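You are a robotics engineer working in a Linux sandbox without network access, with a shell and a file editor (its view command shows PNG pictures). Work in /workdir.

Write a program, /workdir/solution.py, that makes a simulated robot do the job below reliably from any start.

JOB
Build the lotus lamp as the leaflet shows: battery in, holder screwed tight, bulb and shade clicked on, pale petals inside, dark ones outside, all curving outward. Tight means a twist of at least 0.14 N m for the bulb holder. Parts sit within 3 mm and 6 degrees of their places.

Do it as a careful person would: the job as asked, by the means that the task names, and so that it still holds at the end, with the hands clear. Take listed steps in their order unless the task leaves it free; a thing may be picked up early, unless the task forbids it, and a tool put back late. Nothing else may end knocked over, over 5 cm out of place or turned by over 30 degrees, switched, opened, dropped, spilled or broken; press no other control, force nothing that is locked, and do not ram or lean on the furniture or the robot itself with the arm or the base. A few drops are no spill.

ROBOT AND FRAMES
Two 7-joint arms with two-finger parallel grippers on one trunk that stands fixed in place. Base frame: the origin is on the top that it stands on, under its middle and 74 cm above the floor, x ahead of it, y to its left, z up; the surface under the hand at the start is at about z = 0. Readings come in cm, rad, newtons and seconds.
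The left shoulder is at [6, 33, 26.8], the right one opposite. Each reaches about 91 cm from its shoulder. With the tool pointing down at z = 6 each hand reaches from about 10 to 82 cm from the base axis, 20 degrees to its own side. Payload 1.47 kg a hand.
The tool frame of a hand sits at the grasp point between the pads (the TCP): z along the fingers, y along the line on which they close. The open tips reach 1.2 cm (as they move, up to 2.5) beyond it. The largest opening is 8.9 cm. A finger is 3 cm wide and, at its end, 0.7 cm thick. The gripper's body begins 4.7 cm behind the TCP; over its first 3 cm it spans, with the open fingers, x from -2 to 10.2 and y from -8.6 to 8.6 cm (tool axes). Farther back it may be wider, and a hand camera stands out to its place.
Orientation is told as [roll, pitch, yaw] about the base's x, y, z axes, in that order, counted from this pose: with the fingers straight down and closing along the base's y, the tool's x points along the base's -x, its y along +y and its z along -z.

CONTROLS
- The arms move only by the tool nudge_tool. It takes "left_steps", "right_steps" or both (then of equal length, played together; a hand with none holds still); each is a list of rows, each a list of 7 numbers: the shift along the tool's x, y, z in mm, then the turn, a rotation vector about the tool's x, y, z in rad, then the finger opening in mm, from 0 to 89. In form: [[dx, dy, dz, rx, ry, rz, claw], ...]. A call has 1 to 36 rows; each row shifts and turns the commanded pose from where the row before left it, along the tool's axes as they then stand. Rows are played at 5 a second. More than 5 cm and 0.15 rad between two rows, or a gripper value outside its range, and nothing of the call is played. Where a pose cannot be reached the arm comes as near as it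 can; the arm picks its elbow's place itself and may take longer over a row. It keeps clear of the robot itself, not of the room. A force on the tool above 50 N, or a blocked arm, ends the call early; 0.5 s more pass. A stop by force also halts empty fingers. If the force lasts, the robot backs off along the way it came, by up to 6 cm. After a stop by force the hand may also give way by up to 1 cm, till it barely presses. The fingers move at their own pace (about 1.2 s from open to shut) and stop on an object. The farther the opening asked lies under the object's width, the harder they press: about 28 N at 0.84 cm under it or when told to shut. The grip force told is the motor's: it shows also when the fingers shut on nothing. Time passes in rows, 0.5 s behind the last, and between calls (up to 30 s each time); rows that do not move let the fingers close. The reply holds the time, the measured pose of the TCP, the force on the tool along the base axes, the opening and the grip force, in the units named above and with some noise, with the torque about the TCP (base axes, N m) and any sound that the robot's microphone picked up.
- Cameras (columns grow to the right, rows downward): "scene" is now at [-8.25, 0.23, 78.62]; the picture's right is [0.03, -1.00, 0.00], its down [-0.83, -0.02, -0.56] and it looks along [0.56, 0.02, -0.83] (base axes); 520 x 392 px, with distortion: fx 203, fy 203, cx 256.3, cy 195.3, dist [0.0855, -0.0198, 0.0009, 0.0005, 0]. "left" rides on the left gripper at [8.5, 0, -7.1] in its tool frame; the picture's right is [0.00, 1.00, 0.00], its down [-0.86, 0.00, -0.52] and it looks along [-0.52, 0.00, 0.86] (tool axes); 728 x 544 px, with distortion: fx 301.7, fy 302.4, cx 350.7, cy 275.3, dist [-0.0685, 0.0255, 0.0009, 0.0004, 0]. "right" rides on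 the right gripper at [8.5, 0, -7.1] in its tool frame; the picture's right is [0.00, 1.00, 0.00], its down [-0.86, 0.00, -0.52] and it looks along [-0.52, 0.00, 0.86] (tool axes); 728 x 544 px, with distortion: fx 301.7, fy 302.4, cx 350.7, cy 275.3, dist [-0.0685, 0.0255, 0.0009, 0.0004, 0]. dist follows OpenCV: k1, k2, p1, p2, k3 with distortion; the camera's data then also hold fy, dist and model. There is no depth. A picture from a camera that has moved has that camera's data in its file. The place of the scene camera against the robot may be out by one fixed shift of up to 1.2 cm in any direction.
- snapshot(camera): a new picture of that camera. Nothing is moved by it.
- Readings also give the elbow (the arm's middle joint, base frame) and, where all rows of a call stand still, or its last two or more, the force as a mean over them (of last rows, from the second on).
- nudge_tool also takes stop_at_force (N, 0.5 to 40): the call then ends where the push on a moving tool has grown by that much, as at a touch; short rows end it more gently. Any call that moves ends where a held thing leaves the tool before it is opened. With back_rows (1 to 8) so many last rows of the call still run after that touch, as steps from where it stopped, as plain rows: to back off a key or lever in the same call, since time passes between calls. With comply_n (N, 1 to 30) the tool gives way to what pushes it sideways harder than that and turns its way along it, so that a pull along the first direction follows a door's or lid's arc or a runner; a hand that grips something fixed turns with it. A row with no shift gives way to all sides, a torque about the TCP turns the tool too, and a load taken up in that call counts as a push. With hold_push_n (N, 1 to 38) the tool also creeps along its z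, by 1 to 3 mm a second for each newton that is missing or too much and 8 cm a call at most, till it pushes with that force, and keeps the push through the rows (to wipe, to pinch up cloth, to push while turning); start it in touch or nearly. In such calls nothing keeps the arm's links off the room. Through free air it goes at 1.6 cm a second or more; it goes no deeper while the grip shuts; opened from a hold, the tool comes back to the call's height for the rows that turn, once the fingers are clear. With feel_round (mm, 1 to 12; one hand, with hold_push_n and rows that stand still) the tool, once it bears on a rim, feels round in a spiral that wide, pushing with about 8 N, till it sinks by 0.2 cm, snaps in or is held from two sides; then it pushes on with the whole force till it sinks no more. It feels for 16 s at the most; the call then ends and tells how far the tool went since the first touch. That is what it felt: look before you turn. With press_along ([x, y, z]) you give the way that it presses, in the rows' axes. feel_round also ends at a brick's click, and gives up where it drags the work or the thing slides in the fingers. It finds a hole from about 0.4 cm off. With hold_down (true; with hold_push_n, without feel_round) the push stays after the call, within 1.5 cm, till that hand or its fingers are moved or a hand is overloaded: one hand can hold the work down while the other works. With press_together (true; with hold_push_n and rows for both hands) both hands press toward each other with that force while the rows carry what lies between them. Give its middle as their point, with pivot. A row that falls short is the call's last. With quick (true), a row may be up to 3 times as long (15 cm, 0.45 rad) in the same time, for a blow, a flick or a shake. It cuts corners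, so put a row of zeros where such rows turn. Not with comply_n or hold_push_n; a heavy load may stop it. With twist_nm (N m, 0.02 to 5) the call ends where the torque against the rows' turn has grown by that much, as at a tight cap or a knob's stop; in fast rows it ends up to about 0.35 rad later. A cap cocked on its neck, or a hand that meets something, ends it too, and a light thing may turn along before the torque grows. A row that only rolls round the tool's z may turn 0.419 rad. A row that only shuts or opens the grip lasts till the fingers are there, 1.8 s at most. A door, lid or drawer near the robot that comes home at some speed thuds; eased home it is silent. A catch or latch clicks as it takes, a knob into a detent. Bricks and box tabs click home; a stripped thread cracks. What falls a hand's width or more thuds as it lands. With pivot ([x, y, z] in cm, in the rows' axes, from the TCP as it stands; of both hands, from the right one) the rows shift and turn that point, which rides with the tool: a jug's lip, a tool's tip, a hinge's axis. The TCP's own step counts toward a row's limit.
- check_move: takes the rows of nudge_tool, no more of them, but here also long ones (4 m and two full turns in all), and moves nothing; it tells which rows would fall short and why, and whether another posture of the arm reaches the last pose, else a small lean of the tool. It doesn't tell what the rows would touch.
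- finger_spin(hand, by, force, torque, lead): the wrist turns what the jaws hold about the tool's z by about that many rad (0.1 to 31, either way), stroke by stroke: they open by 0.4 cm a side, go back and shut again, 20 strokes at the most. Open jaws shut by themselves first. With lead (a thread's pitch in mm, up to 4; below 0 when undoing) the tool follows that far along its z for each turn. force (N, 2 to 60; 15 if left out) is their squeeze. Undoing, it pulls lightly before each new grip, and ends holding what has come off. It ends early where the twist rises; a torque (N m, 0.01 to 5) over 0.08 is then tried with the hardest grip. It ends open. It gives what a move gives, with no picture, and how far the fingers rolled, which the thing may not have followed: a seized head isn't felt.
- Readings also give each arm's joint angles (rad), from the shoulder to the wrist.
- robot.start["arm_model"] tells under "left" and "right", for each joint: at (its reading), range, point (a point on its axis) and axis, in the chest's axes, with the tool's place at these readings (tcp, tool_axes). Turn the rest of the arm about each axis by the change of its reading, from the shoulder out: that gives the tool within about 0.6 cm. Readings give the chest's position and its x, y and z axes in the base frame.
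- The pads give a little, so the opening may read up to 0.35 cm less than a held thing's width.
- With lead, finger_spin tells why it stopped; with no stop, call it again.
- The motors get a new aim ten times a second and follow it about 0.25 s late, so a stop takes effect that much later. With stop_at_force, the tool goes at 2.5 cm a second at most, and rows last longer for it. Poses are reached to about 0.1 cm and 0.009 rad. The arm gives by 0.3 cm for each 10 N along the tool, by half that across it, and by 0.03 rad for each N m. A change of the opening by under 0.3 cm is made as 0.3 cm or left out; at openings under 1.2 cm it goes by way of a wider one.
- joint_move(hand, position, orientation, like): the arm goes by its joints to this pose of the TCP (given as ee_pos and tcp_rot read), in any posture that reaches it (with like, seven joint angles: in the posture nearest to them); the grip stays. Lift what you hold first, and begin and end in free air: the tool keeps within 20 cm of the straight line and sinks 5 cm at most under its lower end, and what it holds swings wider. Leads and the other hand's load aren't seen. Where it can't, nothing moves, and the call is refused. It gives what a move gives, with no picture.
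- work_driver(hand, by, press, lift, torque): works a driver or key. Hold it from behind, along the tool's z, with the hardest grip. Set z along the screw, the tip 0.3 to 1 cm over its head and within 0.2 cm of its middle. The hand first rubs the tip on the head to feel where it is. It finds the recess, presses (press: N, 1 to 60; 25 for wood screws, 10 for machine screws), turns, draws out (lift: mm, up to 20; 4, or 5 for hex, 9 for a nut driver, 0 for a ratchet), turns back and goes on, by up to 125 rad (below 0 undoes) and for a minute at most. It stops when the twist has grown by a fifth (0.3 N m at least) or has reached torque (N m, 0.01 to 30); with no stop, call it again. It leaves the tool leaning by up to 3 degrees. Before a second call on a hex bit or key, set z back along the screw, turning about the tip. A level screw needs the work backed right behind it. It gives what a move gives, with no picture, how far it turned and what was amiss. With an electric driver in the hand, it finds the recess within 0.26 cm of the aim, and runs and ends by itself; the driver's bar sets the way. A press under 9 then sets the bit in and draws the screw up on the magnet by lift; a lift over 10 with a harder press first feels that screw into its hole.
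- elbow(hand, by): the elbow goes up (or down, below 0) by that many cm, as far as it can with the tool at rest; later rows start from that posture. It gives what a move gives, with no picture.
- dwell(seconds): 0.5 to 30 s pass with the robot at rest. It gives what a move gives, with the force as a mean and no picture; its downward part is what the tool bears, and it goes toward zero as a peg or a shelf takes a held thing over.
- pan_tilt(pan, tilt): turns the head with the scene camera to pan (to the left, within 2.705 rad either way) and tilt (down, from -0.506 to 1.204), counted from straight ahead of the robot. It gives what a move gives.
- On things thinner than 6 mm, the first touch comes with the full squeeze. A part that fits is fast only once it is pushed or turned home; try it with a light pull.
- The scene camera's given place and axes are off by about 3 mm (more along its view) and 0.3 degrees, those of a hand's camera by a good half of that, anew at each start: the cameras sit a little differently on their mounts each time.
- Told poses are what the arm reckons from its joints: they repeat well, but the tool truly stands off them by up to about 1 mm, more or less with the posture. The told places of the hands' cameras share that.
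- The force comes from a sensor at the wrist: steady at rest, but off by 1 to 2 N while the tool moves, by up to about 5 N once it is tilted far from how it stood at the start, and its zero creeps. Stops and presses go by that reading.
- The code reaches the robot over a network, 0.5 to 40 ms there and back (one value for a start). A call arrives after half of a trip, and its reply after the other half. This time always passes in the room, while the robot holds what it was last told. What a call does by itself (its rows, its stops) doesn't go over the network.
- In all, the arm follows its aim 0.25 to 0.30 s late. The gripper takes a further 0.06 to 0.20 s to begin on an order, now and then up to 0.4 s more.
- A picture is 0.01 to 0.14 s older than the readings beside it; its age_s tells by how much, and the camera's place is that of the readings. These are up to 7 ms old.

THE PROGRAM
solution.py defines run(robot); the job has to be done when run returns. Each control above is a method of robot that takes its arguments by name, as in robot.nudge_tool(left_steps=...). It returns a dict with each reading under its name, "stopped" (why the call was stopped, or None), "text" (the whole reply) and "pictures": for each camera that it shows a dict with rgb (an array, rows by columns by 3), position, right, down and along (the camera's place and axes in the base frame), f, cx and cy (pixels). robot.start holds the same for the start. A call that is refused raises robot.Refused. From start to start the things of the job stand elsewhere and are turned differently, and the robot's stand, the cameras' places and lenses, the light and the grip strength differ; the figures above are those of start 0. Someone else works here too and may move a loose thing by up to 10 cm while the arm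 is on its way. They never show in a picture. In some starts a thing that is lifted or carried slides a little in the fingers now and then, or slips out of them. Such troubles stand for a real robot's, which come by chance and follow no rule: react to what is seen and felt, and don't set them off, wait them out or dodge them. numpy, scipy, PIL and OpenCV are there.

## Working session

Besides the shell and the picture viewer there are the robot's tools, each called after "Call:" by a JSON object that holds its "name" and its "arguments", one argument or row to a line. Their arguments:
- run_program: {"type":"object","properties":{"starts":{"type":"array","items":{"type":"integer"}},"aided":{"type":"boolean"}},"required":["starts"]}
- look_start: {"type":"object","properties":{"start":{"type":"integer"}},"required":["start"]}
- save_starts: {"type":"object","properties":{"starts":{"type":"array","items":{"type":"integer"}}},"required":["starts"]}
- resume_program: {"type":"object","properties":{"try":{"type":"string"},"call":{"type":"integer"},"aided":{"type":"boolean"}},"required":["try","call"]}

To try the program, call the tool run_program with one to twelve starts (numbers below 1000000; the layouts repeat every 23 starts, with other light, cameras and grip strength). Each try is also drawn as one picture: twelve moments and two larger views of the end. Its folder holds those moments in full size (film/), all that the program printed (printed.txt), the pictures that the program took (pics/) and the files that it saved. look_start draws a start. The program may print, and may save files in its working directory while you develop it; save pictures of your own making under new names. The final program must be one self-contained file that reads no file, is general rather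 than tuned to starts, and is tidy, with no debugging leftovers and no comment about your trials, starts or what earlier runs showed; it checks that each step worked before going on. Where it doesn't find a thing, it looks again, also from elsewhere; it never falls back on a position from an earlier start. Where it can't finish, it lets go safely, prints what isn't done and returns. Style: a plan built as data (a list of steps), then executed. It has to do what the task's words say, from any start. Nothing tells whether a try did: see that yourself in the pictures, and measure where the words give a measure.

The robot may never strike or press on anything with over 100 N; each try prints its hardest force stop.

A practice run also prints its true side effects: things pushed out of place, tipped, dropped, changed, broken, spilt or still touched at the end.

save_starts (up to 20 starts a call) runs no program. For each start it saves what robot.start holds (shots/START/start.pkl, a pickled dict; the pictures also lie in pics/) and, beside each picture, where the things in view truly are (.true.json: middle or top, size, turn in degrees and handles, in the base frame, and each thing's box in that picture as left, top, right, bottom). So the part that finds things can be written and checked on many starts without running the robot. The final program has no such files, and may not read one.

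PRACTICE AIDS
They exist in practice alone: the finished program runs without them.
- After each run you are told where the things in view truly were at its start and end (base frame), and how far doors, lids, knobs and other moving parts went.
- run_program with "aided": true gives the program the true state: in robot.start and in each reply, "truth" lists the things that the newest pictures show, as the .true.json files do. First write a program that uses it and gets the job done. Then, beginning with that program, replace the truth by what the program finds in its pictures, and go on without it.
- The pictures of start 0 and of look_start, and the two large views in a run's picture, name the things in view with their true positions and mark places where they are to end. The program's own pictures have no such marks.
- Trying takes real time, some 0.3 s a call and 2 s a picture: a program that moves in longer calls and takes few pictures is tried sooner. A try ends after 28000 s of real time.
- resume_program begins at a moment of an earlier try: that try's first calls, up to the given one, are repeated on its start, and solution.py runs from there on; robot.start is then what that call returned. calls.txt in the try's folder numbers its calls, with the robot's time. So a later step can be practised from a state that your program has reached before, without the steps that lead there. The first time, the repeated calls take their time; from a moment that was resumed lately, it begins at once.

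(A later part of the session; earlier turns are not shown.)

View /workdir/v/a.png

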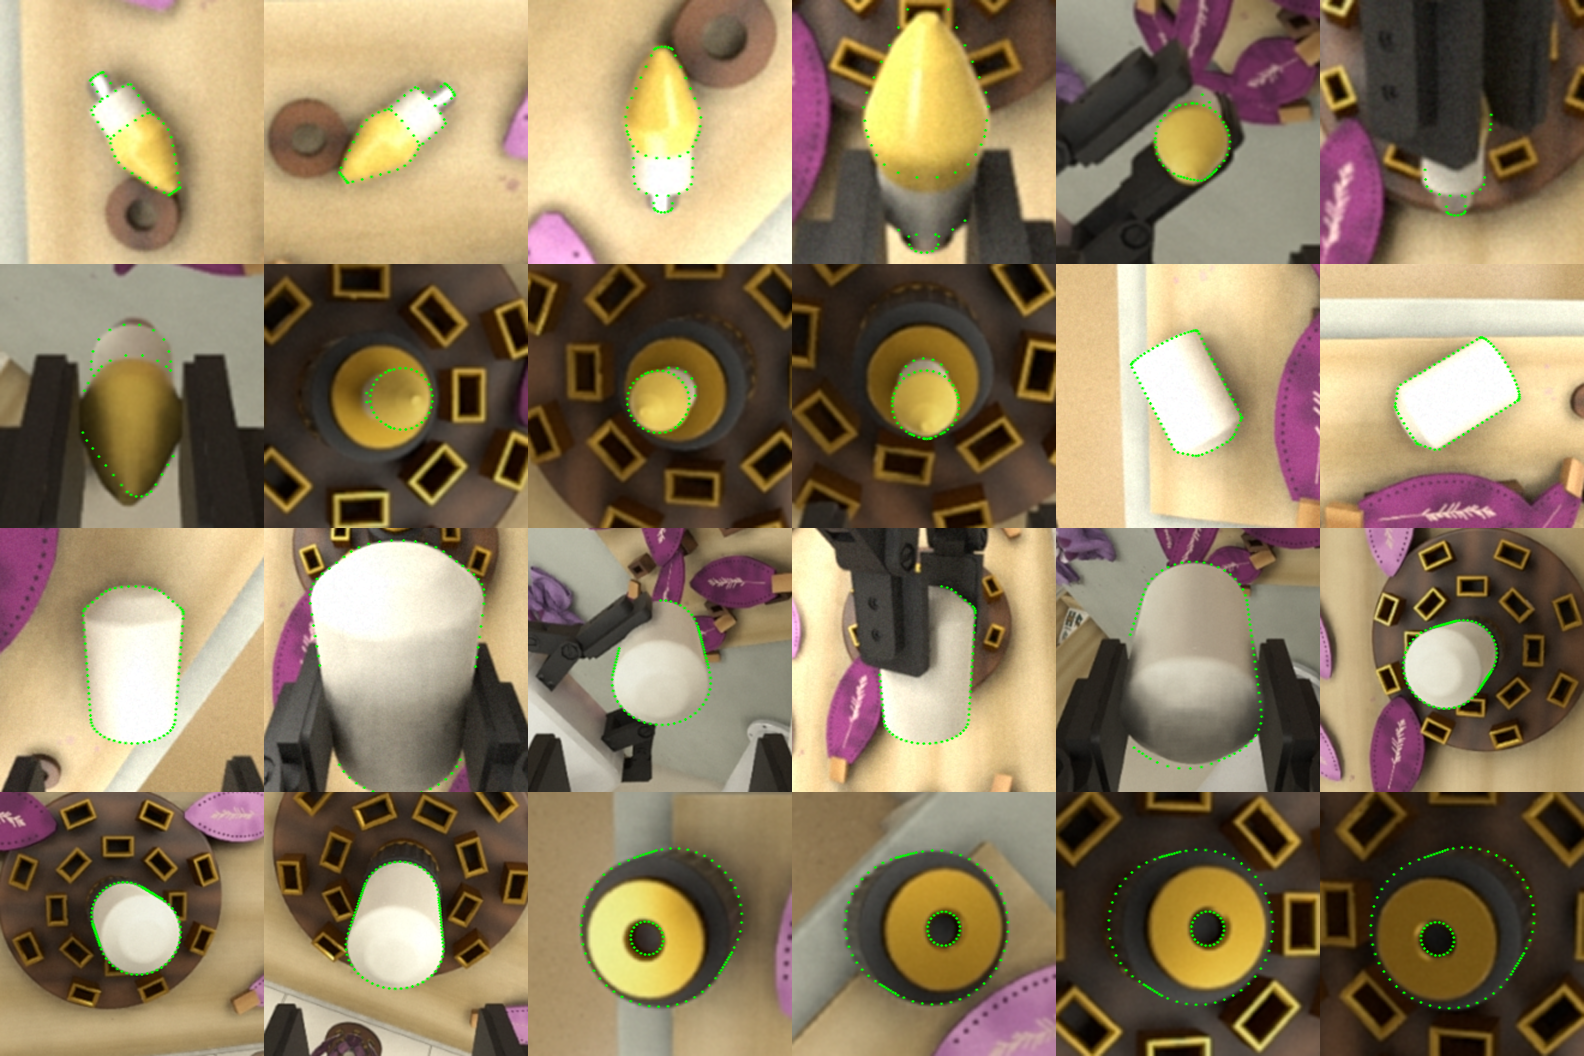

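```bash
cd /workdir && ls && ls src dev runs && wc -l src/*.py
```

```text
__pycache__
dev
mk.sh
mont.py
pics
runs
shots
solution.py
src
start0
tr.py
v
dev:
base0.npy
c1.py
cal0.pk
devlib.py
e1.py
e2.py
e3.py
e4.py
e5.py
lib0.py
m_base.py
m_fing.py
m_fix.py
m_lay.py
m_leaf.py
m_parts.py
m_parts2.py
m_petal.py
m_petal2.py
meas.py
mont.py
off.py
petal0.npz
petal1.npz
t_base.py
t_hand.py
t_reach.py
x1.py
x2.py
x3.py
x4.py
x5.py
xlib.py

runs:
002_start1
004_start0
005_start0
006_start10
006_start19
006_start2
006_start3
007_start3
008_start0
009_start0
010_start0
011_start0
012_start0
013_start0

src:
00_head.py
10_arms.py
20_shapes.py
30_views.py
35_base.py
40_kinds.py
   90 src/00_head.py
  325 src/10_arms.py
  120 src/20_shapes.py
  173 src/30_views.py
   88 src/35_base.py
  122 src/40_kinds.py
  918 total
```

```bash
cd /workdir && cat src/00_head.py src/10_arms.py
```

```text
"""Builds the lotus lamp with two arms, from parts that lie scattered over the board.

Lengths are in cm, angles in rad, and a pose is a 4 x 4 matrix in the base frame.
"""
import copy
import itertools
from dataclasses import dataclass

import cv2
import numpy as np
from scipy import ndimage
from scipy.spatial import cKDTree
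from scipy.spatial.transform import Rotation

cv2.setNumThreads(1)

# ---------------------------------------------------------------------------- geometry

EX, EY, EZ = np.eye(3)
FINGERS_DOWN = np.diag([-1.0, 1.0, -1.0])


class Trouble(Exception):
    """An attempt failed; the step may be tried afresh."""


def unit(v):
    v = np.asarray(v, float)
    return v / np.maximum(np.linalg.norm(v, axis=-1, keepdims=True), 1e-9)


def spin(vector):
    return Rotation.from_rotvec(vector).as_matrix()


def unspin(matrix):
    return Rotation.from_matrix(matrix).as_rotvec()


def frame(axes=np.eye(3), origin=(0, 0, 0)):
    pose = np.eye(4)
    pose[:3, :3], pose[:3, 3] = axes, origin
    return pose


def shift(x=0.0, y=0.0, z=0.0):
    return frame(origin=(x, y, z))


def turn(axis, angle):
    return frame(spin(np.asarray(axis, float) * angle))


def inverse(pose):
    return frame(pose[:3, :3].T, -pose[:3, :3].T @ pose[:3, 3])


def carry(pose, points):
    return np.asarray(points) @ pose[:3, :3].T + pose[:3, 3]


def aim(z, x, origin=(0, 0, 0)):
    """The pose with this z axis whose x axis lies nearest to x."""
    z = unit(z)
    y = unit(np.cross(z, x))
    return frame(np.c_[np.cross(y, z), y, z], origin)


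def heading(angle):
    return np.array([np.cos(angle), np.sin(angle), 0.0])


def tool_pose(origin, roll=0.0, pitch=0.0, yaw=0.0):
    return frame(Rotation.from_euler('xyz', [roll, pitch, yaw]).as_matrix() @ FINGERS_DOWN, origin)


def apart(a, b):
    """Distance and angle between two poses."""
    return np.linalg.norm(a[:3, 3] - b[:3, 3]), np.linalg.norm(unspin(a[:3, :3].T @ b[:3, :3]))


def angle_between(a, b):
    return np.arccos(np.clip(unit(a) @ unit(b), -1, 1))


def blend(a, b, share):
    axes = a[:3, :3] @ spin(share * unspin(a[:3, :3].T @ b[:3, :3]))
    return frame(axes, a[:3, 3] + share * (b[:3, 3] - a[:3, 3]))


# ---------------------------------------------------------------------------- arms

FULL_OPEN = 8.9
CAMERA = frame(np.c_[EY, unit([-0.8567, 0, -0.5156]), unit([-0.5156, 0, 0.8567])], (8.5, 0, -7.1))
WALL_Y = -64.0


def tip_reach(width):
    """How far the fingertips stand beyond the TCP at this opening."""
    return np.sqrt(5.5 ** 2 - (width / 2 - 0.9) ** 2) - 3.0


def hand_balls(width):
    """Balls (x, y, z, radius) round the hand and wrist, in the tool frame."""
    tip, half = tip_reach(width), width / 2
    balls = [(0, 0, -7.8, 4.4), (0, 0, -12, 4.8), (0, 0, -18, 5.0), (0, 0, -24, 6.5),
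             (8.7, 0, -7.6, 3.2), (5.5, 0, -11, 2.5)]
    for side in (-1, 1):
        balls += [(0, side * (half + 0.5), tip - 1.2, 1.9), (0, side * (half + 1.2), tip - 3.6, 2.0),
                  (0, side * (half + 2.3), tip - 6.0, 1.9), (0, side * 3.6, -6.8, 2.6)]
    return np.array(balls, float)


class Chain:
    """Kinematics of one arm, for many postures at a time."""

    def __init__(self, model, chest):
        self.at = np.array(model['at'])
        self.low, self.high = np.array(model['range']).T + [[0.1], [-0.1]]
        self.low[0] = 0.1                     # below this the shoulder's housing sweeps the leaflet
        self.low[3] = 0.55                    # short of the stretched elbow
        self.points = carry(chest, model['point'])
        self.axes = unit(model['axis']) @ chest[:3, :3].T
        self.tool = chest @ frame(spin(unspin(np.array(model['tool_axes']).T)), model['tcp'])
        self.cross = np.array([np.cross(np.eye(3), axis) for axis in self.axes])

    def forward(self, q):
        """Tool poses, joint points and joint axes."""
        angle = (q - self.at)[..., None, None]
        turns = np.eye(3) + np.sin(angle) * self.cross + (1 - np.cos(angle)) * (self.cross @ self.cross)
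        points, axes = np.empty((2, len(q), 7, 3))
        rot, offset = np.broadcast_to(np.eye(3), (len(q), 3, 3)), 0.0
        for i in range(7):
            points[:, i], axes[:, i] = rot @ self.points[i] + offset, rot @ self.axes[i]
            rot = rot @ turns[:, i]
            offset = points[:, i] - rot @ self.points[i]
        tools = np.tile(np.eye(4), (len(q), 1, 1))
        tools[:, :3, :3], tools[:, :3, 3] = rot @ self.tool[:3, :3], rot @ self.tool[:3, 3] + offset
        return tools, points, axes

    def solve(self, goals, seeds, rounds=36, settle=True):
        """Postures near the seeds that reach the goals, and which of them do.

        With settle the spare freedom is used to keep off the joints' ends.
        """
        q, weight = np.array(seeds, float), np.ones(np.shape(seeds))
        for k in range(rounds + 1):
            tools, points, axes = self.forward(q)
            error = np.c_[(goals[..., :3, 3] - tools[:, :3, 3]) / 25,
                          unspin(goals[..., :3, :3] @ tools[:, :3, :3].transpose(0, 2, 1))]
            if k == rounds:
                break
            jac = np.concatenate([np.cross(axes, tools[:, None, :3, 3] - points) / 25, axes], 2)
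            pull = np.zeros_like(q)
            if settle and k < rounds - 6:
                pull = 0.5 * (np.clip(q, self.low + 0.4, self.high - 0.4) - q)
            weighted = jac * weight[..., None]
            rest = error - np.einsum('nij,ni->nj', jac, pull)
            normal = jac.transpose(0, 2, 1) @ weighted + 3e-4 * np.eye(6)
            step = pull + (weighted @ np.linalg.solve(normal, rest[..., None]))[..., 0]
            q += step * np.minimum(1, 0.4 / (np.abs(step).max(1, keepdims=True) + 1e-9))
            if settle:
                q[:, 6] = (q[:, 6] + np.pi) % (2 * np.pi) - np.pi
                held = np.clip(q[:, :6], self.low[:6], self.high[:6])
                weight[:, :6] = np.where(held == q[:, :6], 1.0, 0.03)
                q[:, :6] = held
        inside = ((q > self.low - 0.05) & (q < self.high + 0.05)).all(1)
        return q, inside & (np.abs(error).max(1) < 2e-3)

    def strain(self, q):
        """How awkward the postures are."""
        near_end = np.clip(q, self.low + 0.35, self.high - 0.35) - q
        straight_wrist = np.maximum(0, 0.4 - np.abs(q[..., 5]))
        return (20 * (near_end ** 2).sum(-1) + 12 * straight_wrist ** 2 + 0.15 * q[..., 4] ** 2
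                + 0.15 * q[..., 2] ** 2 + 0.15 * q[..., 1] ** 2)


class Arm:
    """One arm: its readings, its moves and what it holds."""

    SEEDS = np.array([[q1, 0.2, 0.4 - q1, 1.8, q5, q6, 0.0]
                      for q1 in (0.5, 1.4) for q5, q6 in ((0, 1.2), (1.3, 1.2), (-1.3, 1.2), (0, -0.6))])
    SLOWNESS = np.array([1, 1, 1, 1, 0.7, 0.7, 0.4])

    def __init__(self, body, name):
        self.body, self.name = body, name
        self.side = 1 if name == 'left' else -1
        start = body.robot.start
        chest = frame(np.array(start['chest axes']).T, start['chest position'])
        self.chain = Chain(start['arm_model'][name], chest)
        self.target = self.pose
        self.opening = min(FULL_OPEN, self.width)
        self.held = None                      # the thing in the hand, with its pose in the tool frame
        self.mount, self.tint = np.eye(4), np.zeros(3)

    def reading(self, key):
        return np.array(self.body.reply[f'{self.name}_{key}'], float)

    pose = property(lambda self: tool_pose(self.reading('ee_pos'), *self.reading('tcp_rot')))
    joints = property(lambda self: self.reading('joint angles'))
    width = property(lambda self: float(self.reading('gripper_width')))
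    force = property(lambda self: self.reading('wrist_force'))
    grip_force = property(lambda self: float(self.reading('gripper_force')))
    torque = property(lambda self: self.reading('wrist_torque'))
    other = property(lambda self: self.body.arms['right' if self.name == 'left' else 'left'])

    def balls(self, q, hand=True):
        """Centres and radii of balls round the arm, and round its hand and load, in each posture."""
        tools, points, axes = self.chain.forward(q)
        shoulder, upper, elbow, wrist = (points[:, i] for i in (1, 2, 3, 4))
        back = axes[:, 4] * np.sum(axes[:, 4] * (elbow - wrist), 1, keepdims=True)
        up, inward = unit(upper - shoulder), -self.side * axes[:, 1]
        bulge = [shoulder + 6 * inward + k * up for k in (0, 3, 6, 9, 12, 15)]
        centres = np.stack(bulge + [shoulder + 14 * up, shoulder + 20 * up, elbow]
                           + [wrist + back * s for s in (0.8, 0.55, 0.28, 0)], 1)
        radii = np.array([5.9] * 6 + [6.5, 7.0, 9.0, 7.0, 6.5, 7.5, 8.0])
        local = hand_balls(max(self.width, self.opening))
        if not hand:
            local = local[2:4]
        elif self.held:
            load = self.held.points[::6]
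            local = np.r_[local, np.c_[load, np.full(len(load), 0.5)]]
        placed = local[:, :3] @ tools[:, :3, :3].transpose(0, 2, 1) + tools[:, None, :3, 3]
        return np.concatenate([centres, placed], 1), np.r_[radii, local[:, 3]]

    def room(self, q, hand=True, other=True):
        """The least gap to the room, the things and the other arm, in each posture."""
        centres, radii = self.balls(q, hand)
        gap = np.minimum(centres[..., 2] - 1.0, centres[..., 1] - WALL_Y)
        gap = np.minimum(gap, self.body.obstacles.query(centres, distance_upper_bound=15)[0])
        if other:
            theirs, their_radii = self.other.balls(self.other.joints[None])
            between = np.linalg.norm(centres[:, :, None] - theirs[0], axis=-1) - their_radii
            gap = np.minimum(gap, between.min(-1))
        return (gap - radii).min(1)

    def postures(self, goals, other=False):
        """For each goal the postures that reach it with the arm in the clear, and their costs."""
        seeds = np.r_[self.joints[None], self.SEEDS]
        q = np.tile(seeds, (len(goals), 1))
        wanted = np.repeat(np.array(goals), len(seeds), 0)
        tools, _, axes = self.chain.forward(q)
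        along = np.sum(axes[:, 6] * tools[:, :3, 2], 1)
        mix = tools[:, :3, :3].transpose(0, 2, 1) @ wanted[:, :3, :3]
        q[:, 6] += along * np.arctan2(mix[:, 1, 0] - mix[:, 0, 1], mix[:, 0, 0] + mix[:, 1, 1])
        q, reached = self.chain.solve(wanted, q)
        cost = np.full(len(q), np.inf)
        if reached.any():
            room = self.room(q[reached], hand=False, other=other)
            cost[reached] = np.where(room > 1, self.chain.strain(q[reached]) + 0.3 * np.maximum(0, 3 - room), np.inf)
        return q.reshape(len(goals), -1, 7), cost.reshape(len(goals), -1)

    def follow(self, q, poses):
        """The postures in which straight moves through the poses would leave the arm; None if it can't."""
        path, last = [q], self.chain.forward(q[None])[0][0]
        for pose in poses:
            distance, angle = apart(last, pose)
            count = int(max(distance / 3, angle / 0.15)) + 1
            for k in range(count):
                q, reached = self.chain.solve(blend(last, pose, (k + 1) / count), path[-1][None], 3, settle=False)
                if not reached[0] or np.abs(q[0] - path[-1]).max() > 0.45:
                    return None
                path.append(q[0])
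            last = pose

    def clear(self, path):
        """Whether the postures keep a margin, which may shrink to what there is at the two ends."""
        room = self.room(path)
        tools = self.chain.forward(path)[0][:, :3, 3]
        need = np.full(len(path), 2.0)
        for end in (0, -1):
            need = np.minimum(need, room[end] - 0.3 + 0.15 * np.linalg.norm(tools - tools[end], axis=1))
        return (room >= need).all()

    def swing_clear(self, a, b):
        path = np.linspace(a, b, int(np.abs(b - a).max() / 0.07) + 3)
        tools = self.chain.forward(path)[0][:, :3, 3]
        strays = np.linalg.norm(tools - np.linspace(tools[0], tools[-1], len(tools)), axis=1).max()
        return strays < 18 and tools[:, 2].min() > tools[[0, -1], 2].min() - 4.5 and self.clear(path)

    def route(self, goal):
        """Postures to swing through on the way to the goal posture."""
        start = self.joints
        if self.swing_clear(start, goal):
            return [goal]
        mids = np.array([start + share * (goal - start) for share in (0.5, 0.2, 0.8)])
        tools = self.chain.forward(mids)[0]
        offsets = [(0, 0, 7), (0, 0, 14), (-4, 10, 8), (-6, 22, 12), (6, 8, 10)]
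        wanted = np.array([shift(x, self.side * y, z) @ tool for x, y, z in offsets for tool in tools])
        vias, reached = self.chain.solve(wanted, np.tile(mids, (len(offsets), 1)), 14, settle=False)
        rests = [[0.5, -0.3, -0.4, 2.0, 0, 1.4, q7] for q7 in (start[6], goal[6])]
        vias = np.r_[vias[reached], rests]
        vias = vias[self.room(vias) > 2]
        first = [via for via in vias if self.swing_clear(start, via)]
        last = [via for via in vias if self.swing_clear(via, goal)]
        for a, b in sorted(itertools.product(first, last), key=lambda pair: np.abs(pair[0] - pair[1]).sum()):
            if np.array_equal(a, b):
                return [a, goal]
            if self.swing_clear(a, b):
                return [a, b, goal]
        return None

    def swing(self, q, pose=None):
        pose = self.chain.forward(q[None])[0][0] if pose is None else pose
        angles = Rotation.from_matrix(pose[:3, :3] @ FINGERS_DOWN).as_euler('xyz')
        self.body.call('joint_move', hand=self.name, position=pose[:3, 3].tolist(),
                       orientation=angles.tolist(), like=q.tolist())
        self.target = pose
        if self.body.reply['stopped'] or apart(self.pose, pose)[0] > 1:
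            self.target = self.pose
            raise Trouble(f'the {self.name} arm was stopped on its way: {self.body.reply["stopped"]}')

    def travel(self, goal, then=(), opening=None):
        """Goes through free air to the goal, in a posture that also serves the straight moves to follow."""
        def serves(q):
            path = self.follow(q, then)
            return path is not None and self.room(path, hand=False, other=False).min() > 0.7

        distance, angle = apart(self.pose, goal)
        if distance < 25 and angle < 1.2:
            path = self.follow(self.joints, [goal])
            if path is not None and self.chain.strain(path[-1]) < 3 and self.clear(path) and serves(path[-1]):
                return self.slide(goal, opening=opening, must=True)
        (q,), (cost,) = self.postures([goal], other=True)
        cost = cost + 0.4 * np.abs(q - self.joints) @ self.SLOWNESS
        for i in np.argsort(cost)[:min(5, np.isfinite(cost).sum())]:
            route = self.route(q[i]) if serves(q[i]) else None
            if route:
                for via in route[:-1]:
                    self.swing(via)
                self.swing(q[i], goal)
                if opening is not None and opening != self.opening:
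                    self.grip(opening)
                return None
        raise Trouble(f'the {self.name} arm finds no way to {goal[:3, 3].round()}')

    def effort(self, goals):
        """How awkward and how far it is to go to each of the goals; infinite if out of reach."""
        q, cost = self.postures(goals)
        return (cost + 0.4 * np.abs(q - self.joints) @ self.SLOWNESS).min(1)

    def rows(self, poses, step=4.0, turn_step=0.14):
        rows, last = [], self.target
        for pose in poses:
            distance, angle = apart(last, pose)
            count = max(1, int(np.ceil(max(distance / step, angle / turn_step))))
            line = [blend(last, pose, k / count) for k in range(count + 1)]
            for a, b in zip(line, line[1:]):
                move = inverse(a) @ b
                rows.append([*(10 * move[:3, 3]).tolist(), *unspin(move[:3, :3]).tolist(), 10 * self.opening])
            last = pose
        return rows

    def play(self, rows, **options):
        """Plays the rows and returns why they were stopped, or None."""
        for first in range(0, len(rows), 36):
            stopped = self.body.call('nudge_tool', **{f'{self.name}_steps': rows[first:first + 36]}, **options)['stopped']
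            if stopped:
                self.target = self.pose
                return stopped
        return None

    def slide(self, *poses, step=4.0, opening=None, must=False, **options):
        """Moves the tool along straight lines and returns why it was stopped, or None."""
        if opening is not None:
            self.opening = float(np.clip(opening, 0, FULL_OPEN))
        rows, self.target = self.rows(poses, step), poses[-1]
        stopped = self.play(rows, **options)
        if 'hold_push_n' in options or 'comply_n' in options or apart(self.pose, self.target)[0] > 1.2:
            self.target = self.pose
        if must and (stopped or apart(self.pose, poses[-1])[0] > 1.2):
            raise Trouble(f'the {self.name} hand fell short: {stopped}')
        return stopped

    def feel(self, goal, force, fine=1.5, step=0.2):
        """Moves to the goal, the last stretch slowly, and returns by how much a touch left it short."""
        distance = apart(self.target, goal)[0]
        near = blend(goal, self.target, min(1.0, fine / max(distance, 1e-6)))
        rows = self.rows([near], 0.5) if distance > fine else []
        self.target = near if rows else self.target
        rows += self.rows([goal], step)
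        self.target = goal
        return apart(self.pose, goal)[0] if self.play(rows, stop_at_force=force) else 0.0

    def grip(self, opening):
        """Sets the fingers and returns the opening that they reach."""
        self.slide(self.target, opening=opening)
        return self.width

    def look(self):
        """A picture of the hand's camera, without what the two hands hide."""
        view = View(self.body.robot.snapshot(camera=self.name)['pictures'][self.name], self.mount, self.tint)
        for arm in (self, self.other):
            if np.linalg.norm(arm.pose[:3, 3] - view.place) < 30:
                view.add_hand(arm.pose, arm.width, arm is self)
        return view


class Body:
    """The robot: its latest reply, its two arms and the points that they must keep clear of."""

    def __init__(self, robot):
        self.robot, self.reply = robot, robot.start
        self.obstacles = None
        self.arms = {name: Arm(self, name) for name in ('left', 'right')}

    def call(self, control, **arguments):
        try:
            self.reply = getattr(self.robot, control)(**arguments)
        except self.robot.Refused as refusal:
            raise Trouble(f'{control} was refused: {refusal}') from refusal
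        return self.reply
```

```bash
cd /workdir && cat src/20_shapes.py src/30_views.py
```

```text
# ---------------------------------------------------------------------------- shapes

# Each material's range of purpleness, warmth and lightness (logarithms, see View.colours).
MATERIALS = {
    'pale': ((0.3, 1.35), (-0.25, 0.5), (4.0, 9)),
    'dark': ((1.15, 9), (-0.1, 0.8), (3.0, 9)),
    'tab': ((-0.35, 0.15), (0.55, 1.1), (3.9, 9)),
    'brass': ((-9, -0.35), (0.7, 9), (3.0, 9)),
    'flame': ((-9, -0.4), (0.7, 9), (4.3, 9)),
    'blue': ((-0.4, 0.4), (-9, -0.2), (2.5, 9)),
    'white': ((-0.15, 0.15), (-0.05, 0.3), (4.6, 9)),
    'steel': ((-0.25, 0.15), (-0.1, 0.5), (3.8, 9)),
    'black': ((-0.25, 0.25), (-0.2, 0.3), (0, 4.3)),
    'brown': ((-0.1, 0.35), (0.35, 0.9), (3.0, 4.8)),
}
NAMES = list(MATERIALS)
RANGES = np.array(list(MATERIALS.values()), np.float32)


def likeness(colours, material):
    """How well the colours fit a material (a name, or one number for each colour), from 0 to 1."""
    limits = RANGES[NAMES.index(material) if isinstance(material, str) else material]
    inside = np.minimum(colours - limits[..., 0], limits[..., 1] - colours)
    return np.clip(0.5 + inside / np.float32([0.25, 0.16, 0.4]), 0, 1).prod(-1)


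class Shape:
    """A solid made of rings of points along its z axis, with a material for each band between two rings."""

    def __init__(self, rings, materials):
        rings = np.asarray(rings, float)
        count, around = rings.shape[:2]
        index = np.arange(count * around).reshape(count, around)
        beside = np.roll(index, -1, 1)
        self.points = rings.reshape(-1, 3)
        self.faces = np.stack([index[:-1], beside[:-1], beside[1:], index[1:]], -1).reshape(-1, 4)
        self.materials = np.repeat([NAMES.index(name) for name in materials], around)
        a, b, c, d = self.points[self.faces].transpose(1, 0, 2)
        self.centres, self.normals = (a + b + c + d) / 4, unit(np.cross(c - a, d - b))
        self.middle = (self.points.min(0) + self.points.max(0)) / 2

        edges = np.r_[np.stack([index[1:-1], beside[1:-1], index[:-2], index[1:-1]], -1).reshape(-1, 4),
                      np.stack([beside[:-1], beside[1:], index[:-1], beside[:-1]], -1).reshape(-1, 4)]
        lengths = np.linalg.norm(self.points[edges[:, 0]] - self.points[edges[:, 1]], axis=1)
        counts = np.ceil(lengths / 0.35 - 0.05).astype(int)
        share = np.concatenate([(np.arange(n) + 0.5) / n for n in counts if n])[:, None]
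        edges = np.repeat(edges, counts, 0)
        first, last = self.points[edges[:, 0]], self.points[edges[:, 1]]
        self.marks, self.runs, self.sides = first + share * (last - first), unit(last - first), edges[:, 2:]
        self.mark_edges = edges[:, :2], share

        spans = np.linalg.norm(b - a, axis=1) + np.linalg.norm(c - d, axis=1)
        skin = [self.marks] + [np.linspace(a[i] + s * (d[i] - a[i]), b[i] + s * (c[i] - b[i]), int(spans[i]) + 2)
                               for i in np.flatnonzero(spans > 1.6) for s in (0.25, 0.75)]
        skin = np.concatenate(skin)
        self.skin = skin[np.unique(np.round(skin / 0.4), axis=0, return_index=True)[1]]


def turned(profile, around=20):
    """A round solid from (height, radius, material of the band up to there)."""
    circle = np.array([heading(angle) for angle in np.arange(around) * 2 * np.pi / around])
    return Shape([z * EZ + r * circle for z, r, _ in profile], [material for *_, material in profile[1:]])


def box_ring(centre, half_width, half_depth, normal=EY):
    return [centre + x * half_width * EX + y * half_depth * normal for x, y in ((1, 1), (-1, 1), (-1, -1), (1, -1))]


class Petal(Shape):
    """A petal: z runs from the end of its tab toward the tip, x across, and the blade bends toward y."""

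    TAB = 2.45
    STATIONS = np.array([0, 0.04, 0.1, 0.2, 0.3, 0.4, 0.5, 0.6, 0.7, 0.8, 0.88, 0.95, 1])
    WIDTHS = np.array([0.5, 0.58, 0.71, 0.86, 0.98, 1, 0.99, 0.93, 0.83, 0.67, 0.49, 0.27, 0.1])

    def __init__(self, material, rise, bend, half_width):
        self.material, self.rise, self.half_width = material, rise, half_width
        self.bend = np.polynomial.Polynomial(bend)
        rings = [box_ring(0 * EZ, 0, 0), box_ring(0 * EZ, 0.8, 0.4), box_ring(self.TAB * EZ, 0.8, 0.4)]
        for share, width in zip(self.STATIONS, self.WIDTHS):
            section = self.section(share)
            rings.append(box_ring(section[:3, 3], width * half_width, 0.185, section[:3, 1]))
        super().__init__(rings + [box_ring(section[:3, 3], 0, 0)], ['tab'] * 3 + [material] * len(self.STATIONS))

    def section(self, share):
        """The frame on the blade's midline, at this share of the way from its root to its tip."""
        return aim((0, self.bend.deriv()(share), self.rise), EX, (0, self.bend(share), self.TAB + share * self.rise))


PALE = Petal('pale', 9.03, (0.08, 3.55, -0.47, -0.76), 2.0)
DARK = Petal('dark', 10.05, (0.08, 5.85, -0.27, -1.41), 2.53)
BATTERY = turned([(0, 0, None), (0, 1.52, 'steel'), (0.6, 1.52, 'steel'), (2.8, 1.52, 'blue'), (3.4, 1.52, 'steel'),
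                  (3.4, 0, 'steel')])
HOLDER = turned([(0, 0, None), (0, 2.42, 'black'), (3.2, 2.42, 'black'), (3.2, 1.76, 'black'), (4, 1.76, 'brass'),
                 (4, 0.55, 'brass'), (4, 0, 'black')])
BULB = turned([(0, 0, None), (0, 0.42, 'steel'), (0.75, 0.42, 'steel'), (0.75, 0.82, 'white'), (1.85, 0.82, 'white'),
               (2.35, 1, 'flame'), (2.85, 0.98, 'flame'), (3.65, 0.69, 'flame'), (4.6, 0.14, 'flame'), (4.6, 0, 'flame')], 14)
SHADE = turned([(0, 0, None), (0, 2.25, 'white'), (5.87, 2.25, 'white'), (6.63, 1.4, 'white'), (6.63, 0, 'white')], 24)


def hand_boxes(width):
    """Boxes (low corner, high corner) round the fingers, the gripper's body and the camera, in the tool frame."""
    tip, half = tip_reach(width), width / 2
    finger = np.array([[(-1.5, 0, -4), (1.5, 0.7, 0)], [(-0.9, 0.7, -4), (0.9, 1.25, -0.8)],
                       [(-1.5, 0.2, -6.3), (1.5, 1.9, -4)], [(-1.2, 1.9, -7.5), (1.2, 3.3, -4.7)],
                       [(-1.2, 3.3, -9), (1.2, 5, -5.6)]]) + (0, half, tip)
    body = [[(-2.6, -5.6, -7.7), (2.6, 5.6, -4.7)], [(-4, -5.6, -16), (4, 5.6, -7.2)], [(5.5, -2.4, -11), (10.4, 2.4, -5.6)]]
    return np.r_[finger, np.sort(finger * (1, -1, 1), 1), body]


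def box_gaps(boxes, points):
    """Each point's distance from the nearest box; below zero inside."""
    over = np.maximum(boxes[:, 0] - points[..., None, :], points[..., None, :] - boxes[:, 1])
    return (np.linalg.norm(np.maximum(over, 0), axis=-1) + np.minimum(over.max(-1), 0)).min(-1)


def box_corners(boxes):
    return np.stack([boxes[:, pick, (0, 1, 2)] for pick in itertools.product((0, 1), repeat=3)], 1)


# ---------------------------------------------------------------------------- pictures

class View:
    """A picture of a hand camera, with the pose that it was taken from."""

    def __init__(self, picture, mount=np.eye(4), tint=(0, 0, 0)):
        axes = np.array([picture['right'], picture['down'], picture['along']], float).T
        self.told = frame(spin(unspin(axes)), picture['position'])
        self.pose = self.told @ mount
        self.rgb, self.tint = picture['rgb'], np.float32(tint)
        self.lens = np.array([[picture['f'], 0, picture['cx']], [0, picture['fy'], picture['cy']], [0, 0, 1]])
        self.dist = np.array(picture['dist'], float)
        self.framed = np.zeros(self.rgb.shape[:2], np.uint8)
        self.framed[5:495, 5:-5] = 1          # the gripper's body fills the rows below
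        self.free, self.hands, self.slack = self.framed.copy(), [], 0.06

    place = property(lambda self: self.pose[:3, 3])

    def project(self, points):
        local = (points - self.place) @ self.pose[:3, :3]
        depth = np.maximum(local[..., 2], 0.1)
        x, y = np.clip(local[..., 0] / depth, -2, 2), np.clip(local[..., 1] / depth, -2, 2)
        k1, k2, p1, p2, k3 = self.dist
        r = x * x + y * y
        grow = 1 + r * (k1 + r * (k2 + r * k3)) + 2 * (p1 * y + p2 * x)
        return np.stack([self.lens[0, 0] * (x * grow + p2 * r) + self.lens[0, 2],
                         self.lens[1, 1] * (y * grow + p1 * r) + self.lens[1, 2]], -1)

    def rays(self, pixels):
        flat = cv2.undistortPoints(np.array(pixels, float).reshape(-1, 1, 2), self.lens, self.dist)[:, 0]
        return unit(np.c_[flat, np.ones(len(flat))] @ self.pose[:3, :3].T)

    def at_height(self, pixels, z):
        rays = self.rays(pixels)
        return self.place + rays * ((z - self.place[2]) / np.minimum(rays[:, 2], -0.05))[:, None]

    def colours(self, pixels=None):
        """Purpleness, warmth and lightness at the pixels, or everywhere."""
        rgb = self.rgb if pixels is None else sample(self.rgb, pixels)
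        mix = np.float32([[1, 1, 1 / 3], [-2, 0, 1 / 3], [1, -1, 1 / 3]])
        return np.log(rgb + np.float32(8)) @ mix - self.tint

    def sees(self, points):
        """Whether the points are in the picture, with no hand before them."""
        seen = sample(self.framed, self.project(points)) > 0
        for boxes, pose in self.hands:
            eye, spots = carry(inverse(pose), self.place), carry(inverse(pose), points)
            cuts = (boxes + [[-0.12], [0.12]] - eye) / (spots - eye + 1e-9)[:, None, None]
            seen &= (np.maximum(cuts.min(2).max(-1), 0) > np.minimum(cuts.max(2).min(-1), 1)).all(1)
        return seen

    def add_hand(self, pose, width, own):
        boxes = hand_boxes(width)[:10 if own else None]
        self.hands.append((boxes, pose))
        for corners in carry(pose, box_corners(boxes)):
            if ((corners - self.place) @ self.pose[:3, 2]).min() > 1:
                cv2.fillConvexPoly(self.free, cv2.convexHull(self.project(corners).astype(np.int32)), 0)

    def within(self, pose, slack):
        """The same picture, placed in the frame of this pose, which is known to within the slack."""
        view = copy.copy(self)
        view.pose, view.slack = inverse(pose) @ self.pose, slack
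        view.hands = [(boxes, inverse(pose) @ hand) for boxes, hand in self.hands]
        return view


def sample(image, pixels):
    """The image's values at these places; zero outside of it."""
    if not pixels.size:
        return np.zeros(pixels.shape[:-1] + image.shape[2:], image.dtype)
    grid = pixels.astype(np.float32).reshape(-1, pixels.shape[-2], 2)
    return cv2.remap(image, grid, None, cv2.INTER_LINEAR).reshape(pixels.shape[:-1] + image.shape[2:])


def paint(view, shape, pose):
    """A picture of the shape's materials (numbered from 1), and which of its faces are turned to the camera."""
    to_camera = carry(inverse(pose), view.place) - shape.centres
    front = np.sum(to_camera * shape.normals, 1) > 0
    corners = np.round(view.project(carry(pose, shape.points)) * 8).astype(np.int32)[shape.faces]
    image = np.zeros(view.free.shape, np.uint8)
    for face in np.flatnonzero(front)[np.argsort(-np.sum(to_camera[front] ** 2, 1))]:
        cv2.fillConvexPoly(image, corners[face], int(shape.materials[face]) + 1, 8, 3)
    return image, front


def outline(view, shape, pose):
    """The shape's visible edges: points, their pixels, their outward normals in the picture, and the material inside."""
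    image, front = paint(view, shape, pose)
    one, two = shape.sides.T
    rim = front[one] != front[two]
    seam = front[one] & front[two] & (shape.materials[one] != shape.materials[two])
    marks = np.flatnonzero(rim | seam)
    one, two = one[marks], two[marks]
    inner = np.where(front[one] & (~front[two] | (shape.materials[one] < shape.materials[two])), one, two)
    outward = np.where(rim[marks, None], shape.normals[one] + shape.normals[two],
                       shape.centres[one + two - inner] - shape.centres[inner])
    spots = shape.marks[marks]
    pixels, ahead, out = view.project(carry(pose, [spots, spots + 0.1 * shape.runs[marks], spots + 0.05 * outward]))
    normals = unit(ahead - pixels) @ [[0, 1], [-1, 0]]
    normals *= np.sign(np.sum(normals * (out - pixels), 1, keepdims=True))
    material = shape.materials[inner]
    within, without = sample(image, np.round([pixels - 1.2 * normals, pixels + 2 * normals]))
    keep = (within == material + 1) & (without != material + 1) & view.sees(carry(pose, spots))
    return spots[keep], pixels[keep], normals[keep], material[keep]


def find_edges(view, pixels, normals, material, reach):
    """Where along each normal the material ends, in pixels, and how clear that edge is.

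    With no material it looks for the end of a yellow gleam.
    """
    steps = np.arange(-reach - 2, reach + 2.1, 0.5)
    line = pixels[:, None] + steps[:, None] * normals[:, None]
    rgb = ndimage.gaussian_filter1d(sample(view.rgb, line).astype(np.float32), 1.2, 1)
    change = (rgb[:, 3:-5] - rgb[:, 5:-3]) / (rgb[:, 4:-4].mean(-1, keepdims=True) + 40)
    if material is None:
        contrast = np.maximum(change @ np.float32([0.5, 0.5, -0.5]), 0)
        clarity = np.sqrt(contrast)
    else:
        grey, like = change.mean(-1), likeness(view.colours(line), material[:, None])
        contrast = np.sqrt(grey ** 2 + 2 * ((change - grey[..., None]) ** 2).sum(-1))
        clarity = np.sqrt(contrast) * (0.15 + like[:, :-8]) * (1 - 0.55 * like[:, 8:])
    peak = (contrast[:, 1:-1] >= contrast[:, :-2]) & (contrast[:, 1:-1] >= contrast[:, 2:])
    steps, clarity = steps[5:-5], clarity[:, 1:-1] * peak
    rows, best = np.arange(len(pixels)), np.argmax(clarity * np.exp(-0.5 * (steps / reach) ** 2), 1)
    before, at, after = (contrast[rows, best + k] for k in range(3))
    fine = np.clip(0.25 * (before - after) / np.minimum(before - 2 * at + after, -1e-6), -0.5, 0.5)
    return steps[best] + fine, np.minimum(clarity[rows, best] / 0.3, 1)


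def twist(change):
    return frame(spin(change[3:]), change[:3])


NUDGES = np.array([twist(0.01 * row) for row in np.eye(7, 6, -1)])


def refine(shape, pose, views, reaches=(7, 5, 3, 2, 2), play=(1.5, 0.4), edges=outline):
    """Moves the shape until its outline lies on the edges in the views.

    play is how far its place and its turn may be off. Returns the pose and the share of the outline that was found.
    """
    centre, count = shift(*shape.middle), 6 + 2 * len(views)
    slack = [view.slack * view.lens[0, 0] / np.linalg.norm(carry(pose, shape.middle) - view.place) for view in views]
    stiffness = 1 / np.r_[np.repeat(play, 6 // len(play)), np.repeat(slack, 2)] ** 2
    total, support = np.zeros(count), 0.0
    for reach in reaches:
        slopes, offsets, clarities = [], [], []
        for i, view in enumerate(views):
            spots, pixels, normals, material = edges(view, shape, pose)
            if len(spots):
                moved = pose @ centre @ NUDGES @ inverse(centre)
                moved = view.project(spots @ moved[:, :3, :3].transpose(0, 2, 1) + moved[:, None, :3, 3])
                own = slice(6 + 2 * i, 8 + 2 * i)
                slope = np.zeros((len(spots), count))
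                slope[:, :6], slope[:, own] = 100 * np.sum((moved[1:] - moved[0]) * normals, -1).T, normals
                offset, clarity = find_edges(view, pixels + total[own], normals, material, reach)
                slopes.append(slope)
                offsets.append(offset)
                clarities.append(clarity)
        if sum(map(len, offsets)) < 15:
            return pose, 0.0
        slope, offset, clarity = map(np.concatenate, (slopes, offsets, clarities))
        change = np.zeros(count)
        for scale in np.geomspace(reach, reach / 3.5, 5):
            weight = 0.3 * clarity ** 2 / (1 + ((offset - slope @ change) / scale) ** 2) ** 2
            change = np.linalg.solve((slope.T * weight) @ slope + np.diag(stiffness),
                                     slope.T @ (weight * offset) - stiffness * total)
        pose, total = pose @ centre @ twist(change[:6]) @ inverse(centre), total + change
        support = np.mean(clarity / (1 + (offset - slope @ change) ** 2))
    return pose, float(support)
```

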